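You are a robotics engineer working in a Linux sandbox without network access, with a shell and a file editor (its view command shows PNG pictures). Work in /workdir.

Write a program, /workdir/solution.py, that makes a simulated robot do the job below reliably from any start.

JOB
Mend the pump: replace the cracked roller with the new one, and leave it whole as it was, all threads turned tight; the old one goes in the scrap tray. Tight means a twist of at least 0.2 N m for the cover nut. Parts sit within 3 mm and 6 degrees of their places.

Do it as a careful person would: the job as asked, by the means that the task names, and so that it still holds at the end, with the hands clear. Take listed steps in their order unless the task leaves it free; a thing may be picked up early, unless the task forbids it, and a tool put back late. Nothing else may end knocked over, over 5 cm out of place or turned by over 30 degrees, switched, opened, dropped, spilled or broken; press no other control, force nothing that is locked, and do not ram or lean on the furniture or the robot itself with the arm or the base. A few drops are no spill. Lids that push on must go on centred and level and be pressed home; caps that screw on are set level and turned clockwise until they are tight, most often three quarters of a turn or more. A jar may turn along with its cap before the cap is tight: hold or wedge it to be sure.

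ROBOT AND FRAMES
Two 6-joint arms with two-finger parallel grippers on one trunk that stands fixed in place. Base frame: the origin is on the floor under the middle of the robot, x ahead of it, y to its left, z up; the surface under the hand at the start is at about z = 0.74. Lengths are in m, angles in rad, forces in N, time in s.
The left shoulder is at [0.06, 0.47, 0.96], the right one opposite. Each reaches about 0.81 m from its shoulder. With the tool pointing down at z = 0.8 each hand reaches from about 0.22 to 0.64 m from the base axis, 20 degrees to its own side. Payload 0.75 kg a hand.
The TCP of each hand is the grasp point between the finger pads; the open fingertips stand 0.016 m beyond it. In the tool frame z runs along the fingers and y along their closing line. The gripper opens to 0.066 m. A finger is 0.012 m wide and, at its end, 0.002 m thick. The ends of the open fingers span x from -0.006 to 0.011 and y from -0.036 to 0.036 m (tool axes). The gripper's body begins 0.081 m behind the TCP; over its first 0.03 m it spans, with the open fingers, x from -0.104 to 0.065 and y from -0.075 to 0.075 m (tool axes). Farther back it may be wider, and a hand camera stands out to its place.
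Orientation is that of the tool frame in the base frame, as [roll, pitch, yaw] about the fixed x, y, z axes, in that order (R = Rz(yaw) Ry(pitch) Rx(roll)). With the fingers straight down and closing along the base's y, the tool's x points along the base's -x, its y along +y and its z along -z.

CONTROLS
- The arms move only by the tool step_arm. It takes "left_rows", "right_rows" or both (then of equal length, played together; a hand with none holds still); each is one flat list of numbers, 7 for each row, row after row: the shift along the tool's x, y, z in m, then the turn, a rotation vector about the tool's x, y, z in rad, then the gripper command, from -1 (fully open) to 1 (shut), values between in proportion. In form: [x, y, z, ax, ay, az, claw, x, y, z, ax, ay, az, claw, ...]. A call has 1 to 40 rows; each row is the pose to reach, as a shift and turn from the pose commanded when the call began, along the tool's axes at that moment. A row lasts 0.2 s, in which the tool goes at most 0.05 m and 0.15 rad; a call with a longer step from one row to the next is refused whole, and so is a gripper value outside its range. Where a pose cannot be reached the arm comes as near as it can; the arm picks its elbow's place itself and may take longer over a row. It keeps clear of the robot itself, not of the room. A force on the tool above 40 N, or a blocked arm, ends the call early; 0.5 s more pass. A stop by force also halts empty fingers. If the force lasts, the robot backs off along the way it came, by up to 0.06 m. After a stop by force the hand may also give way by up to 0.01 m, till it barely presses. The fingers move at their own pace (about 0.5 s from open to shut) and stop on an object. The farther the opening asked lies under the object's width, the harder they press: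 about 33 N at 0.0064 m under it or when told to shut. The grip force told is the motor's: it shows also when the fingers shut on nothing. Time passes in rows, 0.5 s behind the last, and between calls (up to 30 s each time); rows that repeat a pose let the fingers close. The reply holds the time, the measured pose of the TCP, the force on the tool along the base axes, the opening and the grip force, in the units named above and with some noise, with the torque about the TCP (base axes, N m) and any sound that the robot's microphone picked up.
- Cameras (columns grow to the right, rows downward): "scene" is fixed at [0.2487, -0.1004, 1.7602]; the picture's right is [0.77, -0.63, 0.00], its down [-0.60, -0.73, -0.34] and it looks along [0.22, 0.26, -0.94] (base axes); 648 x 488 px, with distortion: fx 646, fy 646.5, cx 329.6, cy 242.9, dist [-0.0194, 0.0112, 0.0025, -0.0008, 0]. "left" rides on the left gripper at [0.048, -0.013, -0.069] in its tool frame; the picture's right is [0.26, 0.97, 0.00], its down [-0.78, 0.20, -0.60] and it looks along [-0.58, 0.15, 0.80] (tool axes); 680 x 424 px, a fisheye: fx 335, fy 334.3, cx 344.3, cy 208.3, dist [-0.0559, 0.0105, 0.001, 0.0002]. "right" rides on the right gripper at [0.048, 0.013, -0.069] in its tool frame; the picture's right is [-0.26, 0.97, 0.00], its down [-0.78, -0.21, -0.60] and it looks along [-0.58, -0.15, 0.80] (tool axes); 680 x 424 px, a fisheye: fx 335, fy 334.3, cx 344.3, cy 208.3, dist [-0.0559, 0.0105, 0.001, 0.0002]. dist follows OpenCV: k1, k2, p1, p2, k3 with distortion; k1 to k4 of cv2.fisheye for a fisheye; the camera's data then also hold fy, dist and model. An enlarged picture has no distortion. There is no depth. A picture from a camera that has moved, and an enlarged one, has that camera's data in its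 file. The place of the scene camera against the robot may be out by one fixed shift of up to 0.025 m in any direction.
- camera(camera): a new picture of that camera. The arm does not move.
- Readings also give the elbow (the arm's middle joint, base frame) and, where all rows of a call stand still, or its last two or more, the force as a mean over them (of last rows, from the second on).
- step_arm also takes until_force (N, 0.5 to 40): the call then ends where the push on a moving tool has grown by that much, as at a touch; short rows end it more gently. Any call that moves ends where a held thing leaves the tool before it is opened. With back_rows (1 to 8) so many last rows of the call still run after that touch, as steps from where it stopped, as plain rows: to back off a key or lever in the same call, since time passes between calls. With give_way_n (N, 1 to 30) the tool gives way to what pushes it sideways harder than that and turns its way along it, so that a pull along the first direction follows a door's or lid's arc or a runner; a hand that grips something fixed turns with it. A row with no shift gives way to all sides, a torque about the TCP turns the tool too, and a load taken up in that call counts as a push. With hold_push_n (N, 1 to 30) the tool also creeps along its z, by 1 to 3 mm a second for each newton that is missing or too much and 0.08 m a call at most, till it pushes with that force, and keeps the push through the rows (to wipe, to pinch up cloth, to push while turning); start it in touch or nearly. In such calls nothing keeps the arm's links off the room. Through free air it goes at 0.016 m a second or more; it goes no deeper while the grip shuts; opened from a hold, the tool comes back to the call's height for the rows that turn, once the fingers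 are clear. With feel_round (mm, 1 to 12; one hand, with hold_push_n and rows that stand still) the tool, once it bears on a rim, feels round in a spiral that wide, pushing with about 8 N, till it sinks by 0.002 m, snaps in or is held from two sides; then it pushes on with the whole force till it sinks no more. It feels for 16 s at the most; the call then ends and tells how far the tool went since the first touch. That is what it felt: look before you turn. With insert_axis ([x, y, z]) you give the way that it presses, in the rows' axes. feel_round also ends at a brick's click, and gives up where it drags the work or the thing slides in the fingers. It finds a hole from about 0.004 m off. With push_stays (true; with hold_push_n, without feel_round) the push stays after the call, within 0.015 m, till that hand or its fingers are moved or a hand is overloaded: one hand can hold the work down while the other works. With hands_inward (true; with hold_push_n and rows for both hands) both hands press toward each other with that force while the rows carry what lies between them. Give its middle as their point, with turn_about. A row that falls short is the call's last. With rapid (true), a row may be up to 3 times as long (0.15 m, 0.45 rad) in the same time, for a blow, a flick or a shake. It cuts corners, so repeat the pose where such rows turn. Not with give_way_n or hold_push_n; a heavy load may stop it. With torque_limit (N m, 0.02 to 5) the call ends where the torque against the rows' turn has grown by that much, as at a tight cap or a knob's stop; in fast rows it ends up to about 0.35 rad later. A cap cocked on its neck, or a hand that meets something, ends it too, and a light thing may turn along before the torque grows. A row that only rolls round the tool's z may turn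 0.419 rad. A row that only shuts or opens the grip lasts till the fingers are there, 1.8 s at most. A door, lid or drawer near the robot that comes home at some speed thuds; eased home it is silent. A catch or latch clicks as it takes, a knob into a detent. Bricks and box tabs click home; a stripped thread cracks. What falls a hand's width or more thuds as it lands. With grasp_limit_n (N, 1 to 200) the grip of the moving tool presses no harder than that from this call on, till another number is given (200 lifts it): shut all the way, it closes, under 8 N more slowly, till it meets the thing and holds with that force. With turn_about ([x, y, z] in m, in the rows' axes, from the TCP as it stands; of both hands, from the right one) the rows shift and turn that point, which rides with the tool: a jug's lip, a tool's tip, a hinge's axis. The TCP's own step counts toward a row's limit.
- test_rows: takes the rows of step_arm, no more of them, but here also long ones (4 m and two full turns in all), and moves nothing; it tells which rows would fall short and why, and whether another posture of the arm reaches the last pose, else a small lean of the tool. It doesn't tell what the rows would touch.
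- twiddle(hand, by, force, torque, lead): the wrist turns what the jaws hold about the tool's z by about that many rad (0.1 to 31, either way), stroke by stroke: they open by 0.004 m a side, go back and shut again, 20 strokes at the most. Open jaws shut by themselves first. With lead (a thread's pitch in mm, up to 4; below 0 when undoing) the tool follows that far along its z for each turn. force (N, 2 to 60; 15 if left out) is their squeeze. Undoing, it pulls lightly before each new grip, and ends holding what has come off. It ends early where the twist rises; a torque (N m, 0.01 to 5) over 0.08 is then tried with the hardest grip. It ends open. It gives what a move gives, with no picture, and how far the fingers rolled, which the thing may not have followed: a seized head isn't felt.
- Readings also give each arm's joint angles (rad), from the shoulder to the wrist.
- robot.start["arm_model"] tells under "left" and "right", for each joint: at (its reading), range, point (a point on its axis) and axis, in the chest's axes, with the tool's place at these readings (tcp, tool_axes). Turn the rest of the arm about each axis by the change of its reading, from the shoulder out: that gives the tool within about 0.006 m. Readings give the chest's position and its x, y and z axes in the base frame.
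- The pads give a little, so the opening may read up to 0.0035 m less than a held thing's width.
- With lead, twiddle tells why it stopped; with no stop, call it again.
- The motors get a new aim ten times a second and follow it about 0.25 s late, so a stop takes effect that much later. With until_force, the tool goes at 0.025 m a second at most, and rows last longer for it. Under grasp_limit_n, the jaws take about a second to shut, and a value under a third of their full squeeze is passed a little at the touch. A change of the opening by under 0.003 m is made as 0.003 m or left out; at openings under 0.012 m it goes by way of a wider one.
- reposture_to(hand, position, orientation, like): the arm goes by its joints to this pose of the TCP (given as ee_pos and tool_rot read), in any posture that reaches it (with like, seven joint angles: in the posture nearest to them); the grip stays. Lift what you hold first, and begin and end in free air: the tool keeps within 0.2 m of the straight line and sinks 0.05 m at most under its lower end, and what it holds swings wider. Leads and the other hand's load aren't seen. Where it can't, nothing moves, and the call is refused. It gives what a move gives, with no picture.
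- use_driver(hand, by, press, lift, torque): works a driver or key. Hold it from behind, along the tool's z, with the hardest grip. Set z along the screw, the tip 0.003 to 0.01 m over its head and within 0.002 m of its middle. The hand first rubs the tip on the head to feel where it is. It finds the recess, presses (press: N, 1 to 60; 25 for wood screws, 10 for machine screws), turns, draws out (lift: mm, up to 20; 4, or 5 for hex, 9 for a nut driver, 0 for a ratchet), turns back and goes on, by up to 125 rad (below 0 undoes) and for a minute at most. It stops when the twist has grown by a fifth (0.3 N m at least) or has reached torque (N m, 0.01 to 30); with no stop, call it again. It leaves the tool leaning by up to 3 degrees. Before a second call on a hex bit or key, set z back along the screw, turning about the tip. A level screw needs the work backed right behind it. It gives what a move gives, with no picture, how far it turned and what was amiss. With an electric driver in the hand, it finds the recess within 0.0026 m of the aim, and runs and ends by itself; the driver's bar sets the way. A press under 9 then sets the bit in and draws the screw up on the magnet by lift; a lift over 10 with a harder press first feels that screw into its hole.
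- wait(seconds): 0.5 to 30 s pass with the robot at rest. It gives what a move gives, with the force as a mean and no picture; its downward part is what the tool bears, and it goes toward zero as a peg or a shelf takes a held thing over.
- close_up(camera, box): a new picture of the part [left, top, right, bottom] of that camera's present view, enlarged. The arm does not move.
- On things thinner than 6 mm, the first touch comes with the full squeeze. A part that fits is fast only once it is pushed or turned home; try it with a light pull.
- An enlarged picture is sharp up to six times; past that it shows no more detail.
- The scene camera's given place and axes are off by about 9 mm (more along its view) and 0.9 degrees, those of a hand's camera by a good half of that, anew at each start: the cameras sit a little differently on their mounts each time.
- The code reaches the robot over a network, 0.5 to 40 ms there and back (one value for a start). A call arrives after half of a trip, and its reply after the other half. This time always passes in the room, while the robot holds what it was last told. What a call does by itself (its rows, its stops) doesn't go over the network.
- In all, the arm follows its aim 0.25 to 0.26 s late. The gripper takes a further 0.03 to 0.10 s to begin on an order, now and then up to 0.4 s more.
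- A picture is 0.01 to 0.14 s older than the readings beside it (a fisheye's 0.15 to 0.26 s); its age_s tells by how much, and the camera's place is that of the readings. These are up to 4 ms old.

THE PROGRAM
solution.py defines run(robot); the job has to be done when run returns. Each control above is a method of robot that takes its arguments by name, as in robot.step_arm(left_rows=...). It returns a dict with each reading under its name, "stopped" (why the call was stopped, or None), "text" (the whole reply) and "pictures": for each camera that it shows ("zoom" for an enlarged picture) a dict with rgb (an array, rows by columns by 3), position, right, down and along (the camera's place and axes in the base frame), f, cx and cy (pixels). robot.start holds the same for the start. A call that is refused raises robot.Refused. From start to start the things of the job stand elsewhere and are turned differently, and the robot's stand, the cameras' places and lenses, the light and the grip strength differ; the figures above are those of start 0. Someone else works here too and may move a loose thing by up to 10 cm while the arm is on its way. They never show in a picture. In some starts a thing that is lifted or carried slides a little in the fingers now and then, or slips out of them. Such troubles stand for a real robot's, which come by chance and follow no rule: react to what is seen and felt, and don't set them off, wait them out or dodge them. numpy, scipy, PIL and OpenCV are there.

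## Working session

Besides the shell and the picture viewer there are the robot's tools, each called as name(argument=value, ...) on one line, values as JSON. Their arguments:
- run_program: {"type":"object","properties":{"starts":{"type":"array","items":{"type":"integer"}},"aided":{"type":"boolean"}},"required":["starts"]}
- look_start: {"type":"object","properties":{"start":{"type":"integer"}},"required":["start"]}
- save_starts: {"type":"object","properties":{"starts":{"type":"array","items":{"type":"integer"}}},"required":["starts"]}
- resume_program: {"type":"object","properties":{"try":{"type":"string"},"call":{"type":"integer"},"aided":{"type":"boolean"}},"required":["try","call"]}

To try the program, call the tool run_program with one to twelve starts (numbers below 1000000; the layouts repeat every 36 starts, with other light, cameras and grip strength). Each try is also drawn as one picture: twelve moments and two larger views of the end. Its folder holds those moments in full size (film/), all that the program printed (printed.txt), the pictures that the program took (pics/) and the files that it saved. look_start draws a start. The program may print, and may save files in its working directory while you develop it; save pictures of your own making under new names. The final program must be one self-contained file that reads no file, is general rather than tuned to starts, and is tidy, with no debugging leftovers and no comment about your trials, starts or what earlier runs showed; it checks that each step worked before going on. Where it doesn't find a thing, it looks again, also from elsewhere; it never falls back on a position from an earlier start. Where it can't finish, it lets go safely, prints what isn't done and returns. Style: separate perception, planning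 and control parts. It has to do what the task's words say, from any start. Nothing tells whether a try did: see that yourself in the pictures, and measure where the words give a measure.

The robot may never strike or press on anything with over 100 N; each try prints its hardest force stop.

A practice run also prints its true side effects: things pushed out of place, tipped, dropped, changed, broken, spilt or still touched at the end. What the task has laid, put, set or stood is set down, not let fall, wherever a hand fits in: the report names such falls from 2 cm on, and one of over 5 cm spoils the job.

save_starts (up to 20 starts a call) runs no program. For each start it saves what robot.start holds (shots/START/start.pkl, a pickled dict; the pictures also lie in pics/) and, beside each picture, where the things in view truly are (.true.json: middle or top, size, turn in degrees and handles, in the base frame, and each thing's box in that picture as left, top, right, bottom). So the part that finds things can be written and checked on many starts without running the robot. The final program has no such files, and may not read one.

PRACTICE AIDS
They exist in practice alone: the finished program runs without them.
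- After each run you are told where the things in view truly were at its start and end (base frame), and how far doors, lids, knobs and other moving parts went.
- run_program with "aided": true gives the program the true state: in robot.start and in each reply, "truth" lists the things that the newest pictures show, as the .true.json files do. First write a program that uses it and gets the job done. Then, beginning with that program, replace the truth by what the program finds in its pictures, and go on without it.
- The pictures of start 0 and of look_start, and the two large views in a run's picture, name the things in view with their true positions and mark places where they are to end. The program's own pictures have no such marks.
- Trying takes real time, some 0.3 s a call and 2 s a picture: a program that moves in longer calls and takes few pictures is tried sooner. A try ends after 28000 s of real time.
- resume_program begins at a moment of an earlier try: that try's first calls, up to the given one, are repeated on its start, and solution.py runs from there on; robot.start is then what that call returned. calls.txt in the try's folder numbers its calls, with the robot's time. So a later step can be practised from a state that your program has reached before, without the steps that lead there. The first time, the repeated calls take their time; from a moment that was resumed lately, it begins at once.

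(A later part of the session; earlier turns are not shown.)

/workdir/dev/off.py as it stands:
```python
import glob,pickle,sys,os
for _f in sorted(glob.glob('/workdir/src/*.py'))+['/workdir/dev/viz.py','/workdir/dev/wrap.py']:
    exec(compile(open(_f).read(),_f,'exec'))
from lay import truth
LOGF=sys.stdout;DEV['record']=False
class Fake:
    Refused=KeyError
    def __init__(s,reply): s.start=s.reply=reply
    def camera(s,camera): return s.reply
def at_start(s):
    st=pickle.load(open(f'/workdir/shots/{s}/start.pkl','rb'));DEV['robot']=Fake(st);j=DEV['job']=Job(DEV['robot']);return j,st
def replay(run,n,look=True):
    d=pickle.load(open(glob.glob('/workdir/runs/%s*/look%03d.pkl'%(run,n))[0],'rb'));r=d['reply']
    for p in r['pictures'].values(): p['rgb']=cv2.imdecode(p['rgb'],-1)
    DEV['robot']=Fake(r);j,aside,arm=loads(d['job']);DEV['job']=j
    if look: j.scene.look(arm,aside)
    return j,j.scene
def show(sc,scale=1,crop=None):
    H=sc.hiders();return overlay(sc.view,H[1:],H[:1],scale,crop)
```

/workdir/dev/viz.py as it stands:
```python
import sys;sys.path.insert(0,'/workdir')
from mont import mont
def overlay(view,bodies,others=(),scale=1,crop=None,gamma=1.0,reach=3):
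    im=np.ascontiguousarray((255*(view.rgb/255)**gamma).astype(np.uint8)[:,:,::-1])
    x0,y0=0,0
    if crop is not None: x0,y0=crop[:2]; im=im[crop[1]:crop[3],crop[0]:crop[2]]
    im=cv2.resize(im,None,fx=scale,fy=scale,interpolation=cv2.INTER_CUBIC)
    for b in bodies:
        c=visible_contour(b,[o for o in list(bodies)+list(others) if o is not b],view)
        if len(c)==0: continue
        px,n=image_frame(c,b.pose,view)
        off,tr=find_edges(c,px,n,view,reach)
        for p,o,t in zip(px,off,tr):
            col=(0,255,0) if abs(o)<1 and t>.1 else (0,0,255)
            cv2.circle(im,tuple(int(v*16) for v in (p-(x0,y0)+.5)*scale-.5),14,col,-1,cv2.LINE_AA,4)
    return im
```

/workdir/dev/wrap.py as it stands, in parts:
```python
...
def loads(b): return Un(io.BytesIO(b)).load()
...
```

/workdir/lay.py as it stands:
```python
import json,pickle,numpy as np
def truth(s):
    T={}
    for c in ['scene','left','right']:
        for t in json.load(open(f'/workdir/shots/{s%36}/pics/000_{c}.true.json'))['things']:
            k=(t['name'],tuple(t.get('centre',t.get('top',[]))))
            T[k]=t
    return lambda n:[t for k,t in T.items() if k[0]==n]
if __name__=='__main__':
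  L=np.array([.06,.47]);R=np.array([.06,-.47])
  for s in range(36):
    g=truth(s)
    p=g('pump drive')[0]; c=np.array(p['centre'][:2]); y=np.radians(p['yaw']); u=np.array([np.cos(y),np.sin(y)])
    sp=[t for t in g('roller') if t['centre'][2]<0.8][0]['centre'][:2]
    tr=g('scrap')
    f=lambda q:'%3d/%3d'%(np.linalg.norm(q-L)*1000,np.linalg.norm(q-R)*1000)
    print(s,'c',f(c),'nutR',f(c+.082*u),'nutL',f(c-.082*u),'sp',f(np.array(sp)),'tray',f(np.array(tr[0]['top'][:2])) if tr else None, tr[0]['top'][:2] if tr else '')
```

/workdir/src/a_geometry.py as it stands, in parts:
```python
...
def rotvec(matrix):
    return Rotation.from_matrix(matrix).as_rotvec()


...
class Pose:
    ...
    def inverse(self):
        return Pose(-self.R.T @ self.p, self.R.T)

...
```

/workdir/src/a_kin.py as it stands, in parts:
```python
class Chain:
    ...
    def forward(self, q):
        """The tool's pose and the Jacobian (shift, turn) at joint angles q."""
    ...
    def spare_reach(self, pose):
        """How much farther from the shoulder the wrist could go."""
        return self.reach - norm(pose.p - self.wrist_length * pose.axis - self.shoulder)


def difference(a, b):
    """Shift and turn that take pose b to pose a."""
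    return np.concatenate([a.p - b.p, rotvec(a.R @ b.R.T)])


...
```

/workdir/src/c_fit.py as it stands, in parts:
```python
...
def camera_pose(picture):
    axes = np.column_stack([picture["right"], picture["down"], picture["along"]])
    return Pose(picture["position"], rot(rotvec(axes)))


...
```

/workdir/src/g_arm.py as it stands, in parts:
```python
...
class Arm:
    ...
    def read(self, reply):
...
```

```bash
cd /workdir && grep -h -B1 -A3 'v drag' runs/026_start*/log.txt | cut -c1-220; grep -h 'slide_needed' runs/026_start*/log.txt
```

```text
 # look 5 True 1 0.90/314 d[-0.3 -0.1  0.5] [ 0.1 -0.1  0. ]
 v drag [-27.6  29.   -0. ] [-29.8  26.5   0.5] steps 14 F [11, 17, 25, 25, 25, 25, 25, 25, 25, 24, 24, 24, 24, 25] tilt 2.6
 # look 6 True 1 0.96/504 d[3.5 1.1 0.8] [ 0.1 -0.1  2.4]
= slide_needed [-25.   29.1   0. ] -> [-0.  0. -0.]
STEP 2 take off the right cover nut t=50.0
--
 # look 7 True 1 0.91/320 d[0.2 0.1 0.3] [-0.   0.1 -0. ]
 v drag [17.2 37.2  0. ] [-2.1  7.7 -0.2] steps 13 F [12, 14, 16, 18, 20, 20, 22, 22, 22, 23, 22, 23, 23] tilt 1.9
 # look 8 True 1 0.95/491 d[ 3.6 -3.   0.1] [-0.1 -0.   3.2]
= slide_needed [1.4 4.8 0. ] -> [14.  35.3 -0. ]
> slide_pump [14.  35.3 -0. ] t=61
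--
 # look 10 True 1 0.93/326 d[-0.1  0.2  0.4] [-0.   0.1  0. ]
 v drag [14.  35.3 -0. ] [-3.1  7.3 -0.3] steps 13 F [9, 11, 14, 17, 19, 20, 20, 20, 22, 21, 22, 21, 21] tilt 2.1
 # look 11 True 1 0.96/501 d[ 3.5 -2.1  0.1] [ 0.  -0.1  2.7]
STEP 2 take off the right cover nut t=84.3
> unscrew right cover nut t=84
--
 # look 5 True 1 0.94/281 d[-0.1  0.2  0.5] [0. 0. 0.]
 v drag [-12.2  32.8   0. ] [-18.4  29.7   0.6] steps 17 F [9, 17, 22, 22, 23, 23, 22, 23, 22, 23, 23, 23, 23, 25, 23, 21, 17] tilt 2.5
 # look 6 True 1 0.83/431 d[10.9 -1.3  0.5] [ 0.  -0.   6.5]
= slide_needed [-5.9 32.7  0. ] -> [-3.7  7.1  0. ]
> slide_pump [-3.7  7.1  0. ] t=57
--
 # look 8 True 1 0.92/270 d[0.4 0.2 0. ] [-0.  -0.   0.1]
 v drag [-3.7  7.1  0. ] [-6.5  6.   0.8] steps 5 F [15, 21, 23, 23, 23] tilt 1.7
 # look 9 True 1 0.94/494 d[3.2 0.5 0.2] [ 0.1 -0.   2. ]
STEP 2 take off the right cover nut t=72.2
> unscrew right cover nut t=72
--
 # look 5 True 1 0.89/270 d[-0.8 -0.6  0.5] [-0.2  0.1  0. ]
 v drag [-5.3 21.4 -0. ] [-9.6 19.5  0.8] steps 12 F [10, 18, 22, 23, 22, 23, 22, 23, 23, 24, 24, 24] tilt 2.6
 # look 6 True 1 0.81/413 d[10.1  1.1  1.4] [-0.2  0.   6.8]
= slide_needed [-0.5 19.1  0. ] -> [-0.  0. -0.]
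STEP 2 take off the right cover nut t=48.8
--
 # look 5 True 1 0.86/305 d[0.1 0.1 0.5] [-0.   0.1 -0. ]
 v drag [-5.3  9.6  0. ] [-6.8  8.5  0. ] steps 5 F [12, 20, 24, 23, 23] tilt 1.4
 # look 6 True 1 0.86/478 d[3.2 0.  0.3] [0.  0.  1.9]
= slide_needed [-3.3  8.5 -0. ] -> [-0.  0.  0.]
STEP 2 take off the right cover nut t=45.3
= slide_needed [0. 0. 0.] -> [-27.6  29.   -0. ]
= slide_needed [-25.   29.1   0. ] -> [-0.  0. -0.]
= slide_needed [0. 0. 0.] -> [17.2 37.2  0. ]
= slide_needed [1.4 4.8 0. ] -> [14.  35.3 -0. ]
= slide_needed [0. 0. 0.] -> [-12.2  32.8   0. ]
= slide_needed [-5.9 32.7  0. ] -> [-3.7  7.1  0. ]
= slide_needed [0. 0. 0.] -> [0. 0. 0.]
= slide_needed [0. 0. 0.] -> [0. 0. 0.]
= slide_needed [0. 0. 0.] -> [-0.  0. -0.]
= slide_needed [0. 0. 0.] -> [-0.  0. -0.]
= slide_needed [0. 0. 0.] -> [0. 0. 0.]
= slide_needed [0. 0. 0.] -> [0. 0. 0.]
= slide_needed [0. 0. 0.] -> [-5.3 21.4 -0. ]
= slide_needed [-0.5 19.1  0. ] -> [-0.  0. -0.]
= slide_needed [0. 0. 0.] -> [-0.  0. -0.]
= slide_needed [0. 0. 0.] -> [-0.  0. -0.]
= slide_needed [0. 0. 0.] -> [-0.  0.  0.]
= slide_needed [0. 0. 0.] -> [-0.  0.  0.]
= slide_needed [0. 0. 0.] -> [ 0.  0. -0.]
= slide_needed [0. 0. 0.] -> [ 0.  0. -0.]
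= slide_needed [0. 0. 0.] -> [0. 0. 0.]
= slide_needed [0. 0. 0.] -> [0. 0. 0.]
= slide_needed [0. 0. 0.] -> [-5.3  9.6  0. ]
= slide_needed [-3.3  8.5 -0. ] -> [-0.  0.  0.]
```

```bash
cd /workdir/dev && cat > t31.py <<'EOF'
import pickle,numpy as np,glob,sys
np.set_printoptions(precision=1,suppress=True,linewidth=200)
F=np.array([1.8,12.5,4.0,.8,.7,1.0])*1e-3
rows=[]
for f in glob.glob('/workdir/runs/026_start*/sends.pkl'):
    S=pickle.load(open(f,'rb'))
    for p,s,n in zip(S,S[1:],S[2:]):
        if s[0]=='left' and p[0]=='left' and 0.85<s[1]-p[1]<1.05 and np.abs(n[6]-s[6]).max()>0 and abs(s[8]-p[8])<.002:
            want=s[2]-s[6]-s[7]*F-p[3]
            if np.abs(want[:5]).max()<.03: rows.append(np.r_[want,s[3]-p[3],s[7]==p[7],s[3][2]])
R=np.array(rows);print(len(R))
for j in range(6):
  for far in (0,1):
    if far and j not in (1,2): continue
    print('joint',j,'far' if far else '')
    for same in (1,0):
        out=[]
        for a,b in ((0,.7),(.7,1.5),(1.5,3),(3,5),(5,8),(8,14),(14,30)):
            w=R[:,j]*1000;d=R[:,6+j]*1000;m=(abs(w)>=a)&(abs(w)<b)&(R[:,12+j]==same)&((R[:,18]<.9)==far)
            if m.sum()>4: e=(d-w)[m]*np.sign(w[m]);out.append('%g-%g: n%d %+.1f±%.1f st%d%%'%(a,b,m.sum(),e.mean(),e.std(),100*np.mean(abs(d[m])<.6)))
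        print('  same' if same else '  rev ',' | '.join(out))
EOF
python3 t31.py; cat ../runs/026_start*/log.txt | grep -c '~ settle'
```

```text
2320
joint 0 
  same 0-0.7: n477 -0.1±1.1 st63% | 0.7-1.5: n269 +0.1±1.5 st46% | 1.5-3: n160 +0.1±1.8 st22% | 3-5: n14 -0.1±2.3 st7%
  rev  0.7-1.5: n206 -0.4±1.2 st55% | 1.5-3: n160 -0.5±1.7 st35% | 3-5: n17 +0.7±2.7 st5%
joint 1 
  same 0-0.7: n370 -0.2±1.8 st45% | 0.7-1.5: n187 +0.6±1.9 st34% | 1.5-3: n147 +0.3±2.3 st25% | 3-5: n63 +0.3±2.6 st11% | 5-8: n11 +0.9±3.8 st9%
  rev  0.7-1.5: n199 +0.4±2.1 st29% | 1.5-3: n217 +0.2±2.7 st25% | 3-5: n90 +0.6±3.1 st14% | 5-8: n20 +2.7±4.9 st0%
joint 1 far
  same 0-0.7: n189 -0.8±3.4 st25% | 0.7-1.5: n102 +1.4±3.8 st17% | 1.5-3: n140 +0.5±3.7 st14% | 3-5: n98 -0.1±4.8 st13% | 5-8: n39 -0.5±4.8 st10% | 8-14: n5 -2.4±2.1 st0%
  rev  0.7-1.5: n81 -0.3±3.0 st16% | 1.5-3: n157 -0.5±4.4 st21% | 3-5: n119 -0.6±5.5 st13% | 5-8: n68 -1.8±4.7 st10% | 8-14: n17 -1.2±5.7 st5%
joint 2 
  same 0-0.7: n278 -0.1±2.6 st30% | 0.7-1.5: n151 +0.5±2.5 st25% | 1.5-3: n236 +0.7±3.3 st22% | 3-5: n99 +1.5±4.1 st10% | 5-8: n23 +3.2±4.9 st0%
  rev  0.7-1.5: n169 +0.6±3.0 st28% | 1.5-3: n217 +0.8±3.6 st24% | 3-5: n107 +0.5±4.0 st14% | 5-8: n20 +1.2±5.2 st5%
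joint 2 far
  same 0-0.7: n117 -1.9±9.1 st9% | 0.7-1.5: n68 -0.1±9.2 st7% | 1.5-3: n116 +2.3±8.7 st7% | 3-5: n119 +0.5±10.3 st8% | 5-8: n38 +2.9±10.1 st10% | 8-14: n19 -4.9±7.6 st10% | 14-30: n6 -5.1±8.0 st0%
  rev  0.7-1.5: n84 +5.2±8.7 st5% | 1.5-3: n152 +5.3±10.1 st3% | 3-5: n153 +5.4±11.8 st3% | 5-8: n121 +8.3±10.6 st3% | 8-14: n22 +13.9±11.2 st4%
joint 3 
  same 0-0.7: n934 +0.2±1.9 st37% | 0.7-1.5: n182 +0.7±2.5 st30% | 1.5-3: n25 +0.8±3.0 st24%
  rev  0.7-1.5: n144 +0.5±2.3 st35% | 1.5-3: n18 -0.4±1.7 st38%
joint 4 
  same 0-0.7: n550 -0.1±3.0 st25% | 0.7-1.5: n245 +1.2±3.8 st19% | 1.5-3: n160 +1.3±3.8 st15% | 3-5: n41 +1.0±4.4 st9% | 5-8: n7 +2.2±5.6 st0%
  rev  0.7-1.5: n182 +0.9±3.5 st15% | 1.5-3: n107 +1.1±3.7 st16% | 3-5: n10 -0.3±3.6 st20%
joint 5 
  same 0-0.7: n280 +0.3±2.8 st31% | 0.7-1.5: n168 +1.0±3.7 st26% | 1.5-3: n197 +1.0±3.7 st19% | 3-5: n95 +2.2±4.5 st12% | 5-8: n44 +0.9±4.5 st4% | 8-14: n12 +4.8±3.8 st0%
  rev  0.7-1.5: n156 +0.5±3.2 st25% | 1.5-3: n188 -0.1±3.1 st21% | 3-5: n91 -0.1±3.8 st15% | 5-8: n42 -0.3±4.1 st4% | 8-14: n18 -2.3±3.5 st0% | 14-30: n12 -4.6±4.7 st0%
136
```

```bash
cd /workdir/dev && cat > t32.py <<'EOF'
import pickle,numpy as np,glob,sys
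np.set_printoptions(precision=2,suppress=True,linewidth=200)
F=np.array([1.8,12.5,4.0,.8,.7,1.0])*1e-3
rows=[]
for f in glob.glob('/workdir/runs/026_start*/sends.pkl'):
    S=pickle.load(open(f,'rb'))
    for o,p,s,n in zip(S,S[1:],S[2:],S[3:]):
        if s[0]=='left' and p[0]=='left' and 0.85<s[1]-p[1]<1.05 and 0.85<p[1]-o[1]<1.05 and np.abs(n[6]-s[6]).max()>0 and abs(s[8]-p[8])<.002:
            if np.abs(s[2]-p[2])[:5].max()<.06: rows.append(np.r_[s[2]-p[2],s[3]-p[3],p[2]-o[2],p[3]-o[3],s[3][2]/1000]*1000)
R=np.array(rows);print(len(R))
for far in (0,1):
    m=(R[:,24]<.9)==far;print('far' if far else 'near',m.sum())
    for j in (0,1,2,4):
        X=np.column_stack([R[m][:,[0,1,2,4]],R[m][:,[12,13,14,16]],R[m][:,[18,19,20,22]]]);y=R[m][:,6+j]
        c=np.linalg.lstsq(X,y,rcond=None)[0];print(j,'daim',c[:4],'prev daim',c[4:8],'prev dq',c[8:],'sd %.1f -> %.1f'%(y.std(),(y-X@c).std()))
EOF
python3 t32.py; grep -n -i 'joint angles\|ee_pos\|tool_rot' ../runs/026_start83/printed.txt | head -3; python3 - <<'EOF'
import pickle
d=pickle.load(open('/workdir/runs/026_start83/look078.pkl','rb'))['reply']
for k in d:
    if k.startswith('left') or k=='text': print(k,d[k])
EOF
```

```text
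1573
near 826
0 daim [ 0.35 -0.   -0.02 -0.02] prev daim [ 0.26  0.    0.   -0.  ] prev dq [-0.05  0.   -0.04 -0.01] sd 2.0 -> 1.5
1 daim [ 0.03  0.09 -0.08  0.15] prev daim [-0.06  0.06 -0.01 -0.01] prev dq [ 0.07 -0.25 -0.09 -0.  ] sd 3.2 -> 2.6
2 daim [ 0.09  0.04  0.46 -0.05] prev daim [ 0.02 -0.02  0.19 -0.12] prev dq [ 0.14  0.05  0.   -0.02] sd 4.6 -> 3.4
4 daim [-0.04 -0.03 -0.11  0.98] prev daim [-0.03  0.02  0.03  0.32] prev dq [-0.04 -0.08  0.03  0.  ] sd 3.9 -> 3.1
far 747
0 daim [ 0.22  0.   -0.01 -0.  ] prev daim [ 0.12 -0.    0.03  0.02] prev dq [-0.01  0.02 -0.03 -0.05] sd 1.3 -> 1.2
1 daim [ 0.03  0.13 -0.1  -0.32] prev daim [-0.02  0.09  0.02  0.21] prev dq [ 0.01 -0.02 -0.19 -0.25] sd 4.9 -> 4.2
2 daim [-0.08  0.07  0.87  0.01] prev daim [-0.   -0.01  0.41 -0.02] prev dq [ 0.08 -0.01 -0.27 -0.01] sd 13.1 -> 9.4
4 daim [-0.1  -0.07 -0.18  1.24] prev daim [ 0.09  0.02 -0.12  0.31] prev dq [-0.32 -0.13  0.11 -0.06] sd 8.5 -> 7.0
text time_s: 1018.0
left_ee_pos: [0.4656, 0.0465, 0.8797]
left_tool_rot: [3.086, 0.003, 1.824]
left_ft_force: [-1.5, 2.1, -0.8]
left_ft_torque: [-0.02, -0.03, -0.02]
left_gripper_width: 0.0307
left_gripper_force: 0.1
left_joint angles: [0.824, 0.965, 0.0, 0.614, -0.047, 1.532, -0.494]
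left_elbow: [0.2509, 0.2641, 1.082]
right_ee_pos: [0.2966, -0.3518, 1.0817]
right_tool_rot: [3.13, 0.003, 3.14]
right_ft_force: [-1.2, 0.5, -0.3]
right_ft_torque: [0.0, -0.02, 0.0]
right_gripper_width: 0.0659
right_gripper_force: 0.1
right_joint angles: [0.456, -0.316, 0.0, 1.827, 0.01, 1.621, 0.457]
right_elbow: [0.0271, -0.486, 1.2641]
left joints allow a turn about the tool's z of: [2.443, -3.491]
chest position: [-0.0, -0.0002, 0.96]
chest axes: [[1.0, 0.0, 0.0], [0.0, 1.0, 0.0], [0.0, 0.0, 1.0]]
left_ee_pos [0.4656, 0.0465, 0.8797]
left_tool_rot [3.086, 0.003, 1.824]
left_ft_force [-1.5, 2.1, -0.8]
left_ft_torque [-0.02, -0.03, -0.02]
left_gripper_width 0.0307
left_gripper_force 0.1
left_joint angles [0.824, 0.965, 0.0, 0.614, -0.047, 1.532, -0.494]
left_elbow [0.2509, 0.2641, 1.082]
left joints allow a turn about the tool's z of [2.443, -3.491]
```

```bash
cd /workdir/dev && cat >> t32.py <<'EOF'
for far in (0,1):
    m=(R[:,24]<.9)==far
    X=np.column_stack([R[m][:,[0,1,2,4]],R[m][:,[12,13,14,16]],R[m][:,[18,19,20,22]]]);Y=R[m][:,[6,7,8,10]]
    E=Y-X@np.linalg.lstsq(X,Y,rcond=None)[0];print(np.corrcoef(E.T))
    print('pitch sum sd',(E[:,1]+E[:,2]+E[:,3]).std())
S=pickle.load(open('/workdir/runs/026_start84/sends.pkl','rb'))
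f=lambda v:' '.join('%5.1f'%x for x in v)
for p,s in zip(S,S[1:]):
    if 1275<s[1]<1290 or 1335<s[1]<1346: print('%.1f daim %s | dq %s | elbow %.3f F %s'%(s[1],f((s[2]-p[2])[[0,1,2,4]]*1000),f((s[3]-p[3])[[0,1,2,4]]*1000),s[3][2],f(s[4])))
EOF
python3 t32.py | tail -42
```

```text
1573
near 826
0 daim [ 0.35 -0.   -0.02 -0.02] prev daim [ 0.26  0.    0.   -0.  ] prev dq [-0.05  0.   -0.04 -0.01] sd 2.0 -> 1.5
1 daim [ 0.03  0.09 -0.08  0.15] prev daim [-0.06  0.06 -0.01 -0.01] prev dq [ 0.07 -0.25 -0.09 -0.  ] sd 3.2 -> 2.6
2 daim [ 0.09  0.04  0.46 -0.05] prev daim [ 0.02 -0.02  0.19 -0.12] prev dq [ 0.14  0.05  0.   -0.02] sd 4.6 -> 3.4
4 daim [-0.04 -0.03 -0.11  0.98] prev daim [-0.03  0.02  0.03  0.32] prev dq [-0.04 -0.08  0.03  0.  ] sd 3.9 -> 3.1
far 747
0 daim [ 0.22  0.   -0.01 -0.  ] prev daim [ 0.12 -0.    0.03  0.02] prev dq [-0.01  0.02 -0.03 -0.05] sd 1.3 -> 1.2
1 daim [ 0.03  0.13 -0.1  -0.32] prev daim [-0.02  0.09  0.02  0.21] prev dq [ 0.01 -0.02 -0.19 -0.25] sd 4.9 -> 4.2
2 daim [-0.08  0.07  0.87  0.01] prev daim [-0.   -0.01  0.41 -0.02] prev dq [ 0.08 -0.01 -0.27 -0.01] sd 13.1 -> 9.4
4 daim [-0.1  -0.07 -0.18  1.24] prev daim [ 0.09  0.02 -0.12  0.31] prev dq [-0.32 -0.13  0.11 -0.06] sd 8.5 -> 7.0
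[[ 1.   -0.03  0.04  0.  ]
 [-0.03  1.   -0.43  0.37]
 [ 0.04 -0.43  1.   -0.68]
 [ 0.    0.37 -0.68  1.  ]]
pitch sum sd 3.443590550212487
[[ 1.   -0.03  0.09 -0.13]
 [-0.03  1.   -0.62  0.58]
 [ 0.09 -0.62  1.   -0.89]
 [-0.13  0.58 -0.89  1.  ]]
pitch sum sd 4.846880870938271
1275.4 daim   3.9  13.8  -0.6   2.3 | dq   3.4   6.2  13.4 -10.6 | elbow 0.644 F  -0.4   1.5  -0.2
1276.3 daim  -0.4 -30.3 -11.5   2.8 | dq  -0.1  -6.9  -4.1   4.3 | elbow 0.640 F   0.2  -1.6  -2.6
1277.5 daim  -1.8  12.5   4.0  -0.7 | dq  -0.3  -1.6   3.1  -3.4 | elbow 0.643 F   3.8  -6.5   2.4
1279.2 daim   0.0   0.0   0.0   0.0 | dq  -1.6   4.4  -8.9   8.3 | elbow 0.634 F  -1.1   2.3  -2.4
1280.8 daim  -1.9   2.9  -5.8   4.8 | dq  -0.3  -0.5  -0.1   0.1 | elbow 0.634 F   0.3  -0.9  -0.9
1283.5 daim   2.5  14.3  -6.6  -1.5 | dq   0.2  -2.8  -2.9  -5.2 | elbow 0.631 F  -2.7   4.2  -0.4
1284.4 daim  -0.3   2.2  12.3   2.4 | dq   0.1   6.3   2.4   7.7 | elbow 0.633 F  -2.3   2.2   0.7
1285.4 daim  -0.0  -0.1 -11.4  -2.7 | dq   0.2   4.0 -13.8  -1.8 | elbow 0.619 F   2.5  -1.7   0.6
1286.3 daim   0.5 -27.3  14.0   3.5 | dq   0.5  -3.4  11.8   3.3 | elbow 0.631 F   4.9  -6.0   0.1
1287.2 daim   0.0   0.1 -11.1  -2.8 | dq   1.1  -2.6  -7.7   1.5 | elbow 0.624 F   3.6  -3.6  -0.7
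1288.2 daim  -0.4  28.1   9.8  -1.1 | dq  -0.1   0.3  21.4 -14.5 | elbow 0.645 F   0.9   0.3  -0.3
1289.1 daim  -4.5 -28.2 -12.1   2.3 | dq  -0.0  -2.3 -29.5  16.9 | elbow 0.615 F   5.5  -6.4   0.5
1336.4 daim   0.0   0.0   0.0   0.0 | dq  -2.6   5.0  -9.9   9.0 | elbow 0.657 F  -1.4   1.1  -0.6
1337.9 daim  -2.2  -5.0   9.4  -7.4 | dq  -0.7   1.0  -3.0   3.5 | elbow 0.654 F   0.0  -0.2  -1.8
1340.7 daim   2.7  19.4 -20.1  15.1 | dq   2.9  -0.8 -14.7  11.7 | elbow 0.639 F   0.7  -0.6   0.7
1341.6 daim  -4.9   5.0  10.5  -2.4 | dq  -0.8   1.3  14.6  -4.1 | elbow 0.654 F  -0.1   0.6  -0.1
1342.5 daim  -0.5   1.8 -13.6  -1.5 | dq  -0.1  -0.5  -6.2  -4.5 | elbow 0.648 F  -1.4   1.9  -0.2
1343.5 daim  -0.5   1.3   9.4   2.4 | dq  -1.3   3.5  -4.7   5.3 | elbow 0.643 F  -0.7   0.8   1.6
1344.4 daim   4.4   0.8   0.6   0.4 | dq   0.1   2.1   1.5   6.8 | elbow 0.644 F  -4.8   4.6  -0.4
1345.3 daim   0.8   1.1 -12.8  -3.5 | dq  -0.7   0.5  -9.9  -6.0 | elbow 0.635 F  -4.7   5.2  -0.7
```

```bash
cd /workdir/dev && cat > t33.py <<'EOF'
import off
from off import *
off.LOGF=open('/dev/null','w')
np.set_printoptions(precision=2)
for run in sys.argv[1:]:
    j,st=at_start(int(run.split('start')[1])%36);A=j.left.arm;C=A.chain;rows=[]
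    j0=None
    for f in sorted(glob.glob('/workdir/runs/%s/look*.pkl'%run)):
        d=pickle.load(open(f,'rb'));r=d['reply']
        if 'left' not in r['pictures']: continue
        if j0 is None:
            DEV['robot']=Fake(r);j0=loads(d['job'])[0];A=j0.left.arm;C=A.chain
        A.read(r);qr=np.array(r['left_joint angles'])[C.used];P=C.forward(qr)[0]
        cam=camera_pose(r['pictures']['left'])
        m1=A.read_pose.inverse()@cam;m2=P.inverse()@cam
        rows.append(np.r_[(A.q-qr)*1000,difference(A.read_pose,P)*1000,C.spare_reach(P)*1000,m1.p*1000,rotvec(m1.R)*1000,m2.p*1000,rotvec(m2.R)*1000])
    R=np.array(rows);far=R[:,12]<30
    print(run,len(R),far.sum())
    print(' q_ik-q_read near mean',R[~far,:6].mean(0),'sd',R[~far,:6].std(0));print(' far mean',R[far,:6].mean(0),'sd',R[far,:6].std(0))
    print(' pose-FK mean',R[:,6:12].mean(0),'sd',R[:,6:12].std(0))
    print(' cam in read pose sd',R[:,13:19].std(0),' in FK',R[:,19:].std(0))
EOF
python3 t33.py 026_start84 026_start90 026_start99
```

```text
026_start84 95 25
 q_ik-q_read near mean [ 0.17  0.3  -0.55 -0.15  0.39  0.37] sd [0.76 0.75 1.26 0.86 1.35 0.96]
 far mean [ 0.1   1.01 -2.07  0.02  1.15  0.21] sd [0.64 1.43 2.54 0.82 1.71 1.07]
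 pose-FK mean [ 0.   -0.1   0.03  0.15  0.06  0.07] sd [0.32 0.29 0.34 1.   1.13 1.15]
 cam in read pose sd [0.29 0.27 0.15 0.68 0.91 0.65]  in FK [0.35 0.29 0.29 1.   0.92 1.  ]
026_start90 93 25
 q_ik-q_read near mean [-0.11 -0.24  0.42 -0.17  0.09 -0.18] sd [0.64 0.84 1.17 0.84 1.03 0.98]
 far mean [-0.03 -1.01  1.7   0.44 -0.68 -0.08] sd [0.59 1.07 1.62 0.84 1.36 0.72]
 pose-FK mean [-0.07  0.12  0.02  0.15  0.16 -0.08] sd [0.26 0.28 0.35 0.99 0.97 1.06]
 cam in read pose sd [0.31 0.23 0.15 0.94 1.07 0.7 ]  in FK [0.37 0.3  0.33 0.92 1.3  1.04]
026_start99 83 19
 q_ik-q_read near mean [ 0.61  1.04 -1.78 -0.02  0.79  0.28] sd [0.79 0.93 1.26 0.85 0.99 1.04]
 far mean [ 0.22  2.86 -5.42  0.13  2.5  -0.  ] sd [0.64 1.41 2.63 0.91 2.3  0.91]
 pose-FK mean [ 0.08 -0.41  0.01  0.02  0.03 -0.31] sd [0.32 0.31 0.38 1.03 0.95 0.95]
 cam in read pose sd [0.24 0.28 0.16 0.9  0.81 0.78]  in FK [0.49 0.32 0.34 1.11 0.97 0.87]
```

```bash
cd /workdir/dev && cat > t34.py <<'EOF'
import off
from off import *
off.LOGF=open('/dev/null','w')
np.set_printoptions(precision=1)
j,st=at_start(0);C=j.left.arm.chain
rows=[]
for f in glob.glob('/workdir/runs/026_start*/sends.pkl'):
    S=pickle.load(open(f,'rb'))
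    for o,p,s in zip(S,S[1:],S[2:]):
        if s[0]=='left' and p[0]=='left' and 0.85<s[1]-p[1]<1.15 and abs(s[8]-p[8])<.002 and s[8]>.028 and np.abs(s[2]-p[2])[:5].max()<.06:
            rows.append(np.r_[s[2]-p[2],s[3]-p[3],p[2]-o[2],s[3][2]/1000]*1000)
R=np.array(rows);print(len(R))
for far in (0,1):
  for name,m in (('no change',np.abs(R[:,:5]).max(1)<.3),('sh small, el small',(abs(R[:,1])<5)&(abs(R[:,2])<2)&(np.abs(R[:,:5]).max(1)>.3)),('sh big, el small',(abs(R[:,1])>15)&(abs(R[:,2])<2)),('sh small, el big',(abs(R[:,1])<5)&(abs(R[:,2])>7)),('both big',(abs(R[:,1])>15)&(abs(R[:,2])>7))):
    m=m&((R[:,18]<.9)==far)
    if m.sum()>5:
        X=np.column_stack([R[m][:,[0,1,2,4]]]);Y=R[m][:,[6,7,8,10]];c=np.linalg.lstsq(X,Y,rcond=None)[0]
        print('far' if far else 'near',name,m.sum(),'sd',Y.std(0),'resid',(Y-X@c).std(0),'gain',np.round(np.diag(c),2).tolist())
EOF
python3 t34.py
```

```text
2295
near no change 113 sd [0.2 0.6 0.8 1. ] resid [0.2 0.6 0.8 1. ] gain [0.0, 0.0, 0.0, 0.0]
near sh small, el small 290 sd [1.9 2.3 2.7 3.3] resid [1.5 1.8 2.4 2.9] gain [0.38, 1.01, 1.27, 0.9]
near sh big, el small 152 sd [2.1 5.4 2.7 3.7] resid [1.9 3.8 2.4 3.2] gain [0.31, 0.14, 0.92, 0.81]
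near sh small, el big 206 sd [1.9 3.2 5.3 4.7] resid [1.6 2.2 3.7 3.8] gain [0.35, 1.29, 0.35, 1.21]
near both big 142 sd [2.5 4.  6.1 5.4] resid [1.8 2.8 4.1 3.5] gain [0.39, 0.1, 0.32, 0.93]
far no change 32 sd [0.2 0.9 1.9 1.3] resid [0.2 0.9 1.9 1.3] gain [0.0, 0.0, 0.0, 0.0]
far sh small, el small 126 sd [1.1 3.5 7.3 6.3] resid [1.1 3.1 7.  5.9] gain [0.13, 0.68, 1.86, 1.08]
far sh big, el small 73 sd [ 1.2  6.3 13.8 12. ] resid [ 1.2  5.5 13.2  9.9] gain [0.18, 0.11, 1.87, 1.95]
far sh small, el big 220 sd [ 1.9  4.8 14.5  8.2] resid [1.5 3.9 8.8 6.7] gain [0.43, 1.35, 0.97, 0.76]
far both big 250 sd [ 1.1  5.9 16.7 10.1] resid [ 1.   5.1 11.6  8.3] gain [0.2, 0.11, 0.82, 0.76]
```

```bash
cd /workdir && for r in runs/025_start60 runs/026_start78; do echo == $r; grep -n -B3 -A7 'left the tool' $r/log.txt | cut -c1-170 | grep -v '\. fit\|# look' | head -48; done; cat runs/025_start60/*.txt | grep -i 'slip\|slid' | head
```

```text
== runs/025_start60
202-> park new roller t=564
203- = parking new roller None -> [282.  144.  748.7] TRUE [ -3. 102.  21.] y81 t0 | est [ -2.  102.2  20.8] y93 t0.4
204- > set_down new roller [280.9 144.3 782. ] t=564
205:  ! t=572.8 stopped in row 5 (left hand): the held thing left the tool; the commanded pose is now the measured one thud False w 0.0 F [-0.4 -0.4  1. ]
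206:MISHAP Mishap('stopped in row 5 (left hand): the held thing left the tool; the commanded pose is now the measured one') t=573
207-> search t=575
209-STEP 8 fit the new roller t=582.8
210-> take_from_bench new roller t=583
211- > search new roller t=583
--
247- = see_on_bench roller plate -> True TRUE [-246.  116.   -0.] y-6 t0 | est [-244.9  116.5   -1.1] y-6 t0.1
248- = hold roller plate -> None TRUE [-245.  116.    1.] y-6 t0 | est [-244.7  116.5   -1.1] y-6 t0.1
249-> put_in_pump roller plate t=642
250: ! t=643.9 stopped in row 6 (left hand): the held thing left the tool; the commanded pose is now the measured one None False w 0.0 F [ 0.2  0.2 -2. ]
251:MISHAP Mishap('stopped in row 6 (left hand): the held thing left the tool; the commanded pose is now the measured one') t=644
252-> search t=646
254-STEP 9 fit the roller plate t=651.3
255-> take_from_bench roller plate t=651
256- > search roller plate t=651
258-  = see_on_bench roller plate -> False 
--
354- = see_on_bench cover -> True TRUE [-183.   21.   -0.] y72 t0 | est [-183.3   21.5    0.2] y72 t0.0
355- = hold cover -> None TRUE [-183.   21.   -0.] y72 t0 | est [-183.6   21.6    0.2] y72 t0.0
356-> put_in_pump cover t=816
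357: ! t=817.6 stopped in row 7 (left hand): the held thing left the tool; the commanded pose is now the measured one thud False w 0.0 F [ 1.3 -1.2 -2.1]
358:MISHAP Mishap('stopped in row 7 (left hand): the held thing left the tool; the commanded pose is now the measured one') t=818
359-> search t=820
361-STEP 11 fit the cover t=823.8
362-> take_from_bench cover t=824
363- > search cover t=824
--
401- = see_on_bench right cover nut -> True TRUE [151. -90.   0.] y8 t0 | est [150.5 -90.8   0.5] y165 t0.0
402- = hold right cover nut -> None TRUE [152. -90.   2.] y8 t0 | est [150.4 -90.4   0.5] y165 t0.0
403-> put_in_pump right cover nut t=885
404: ! t=887.1 stopped in row 7 (left hand): the held thing left the tool; the commanded pose is now the measured one thud False w 0.0 F [-0.1  0.7 -1.7]
405:MISHAP Mishap('stopped in row 7 (left hand): the held thing left the tool; the commanded pose is now the measured one') t=887
406-> search t=890
408-STEP 12 screw on the right cover nut t=893.3
409-> take_from_bench right cover nut t=893
410- > search right cover nut t=893
== runs/026_start78
339- = see_on_bench cover -> True TRUE [175. -26.  -0.] y54 t0 | est [175.2 -25.3  -0.4] y53 t0.1
340- = hold cover -> None TRUE [176. -25.   2.] y54 t0 | est [175.6 -25.5  -0.4] y53 t0.1
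341: ! t=799.1 stopped in row 6 (left hand): the held thing left the tool; the commanded pose is now the measured one None False w 0.0 F [ 0.2 -1.2 -1.5]
342:MISHAP Mishap('stopped in row 6 (left hand): the held thing left the tool; the commanded pose is now the measured one') t=799
343-> search t=802
345-STEP 11 fit the cover t=807.1
346-> take_from_bench cover t=807
347- > search cover t=807
= slide_needed -> None
STEP 14 slide the pump back to its place t=1342.2
```

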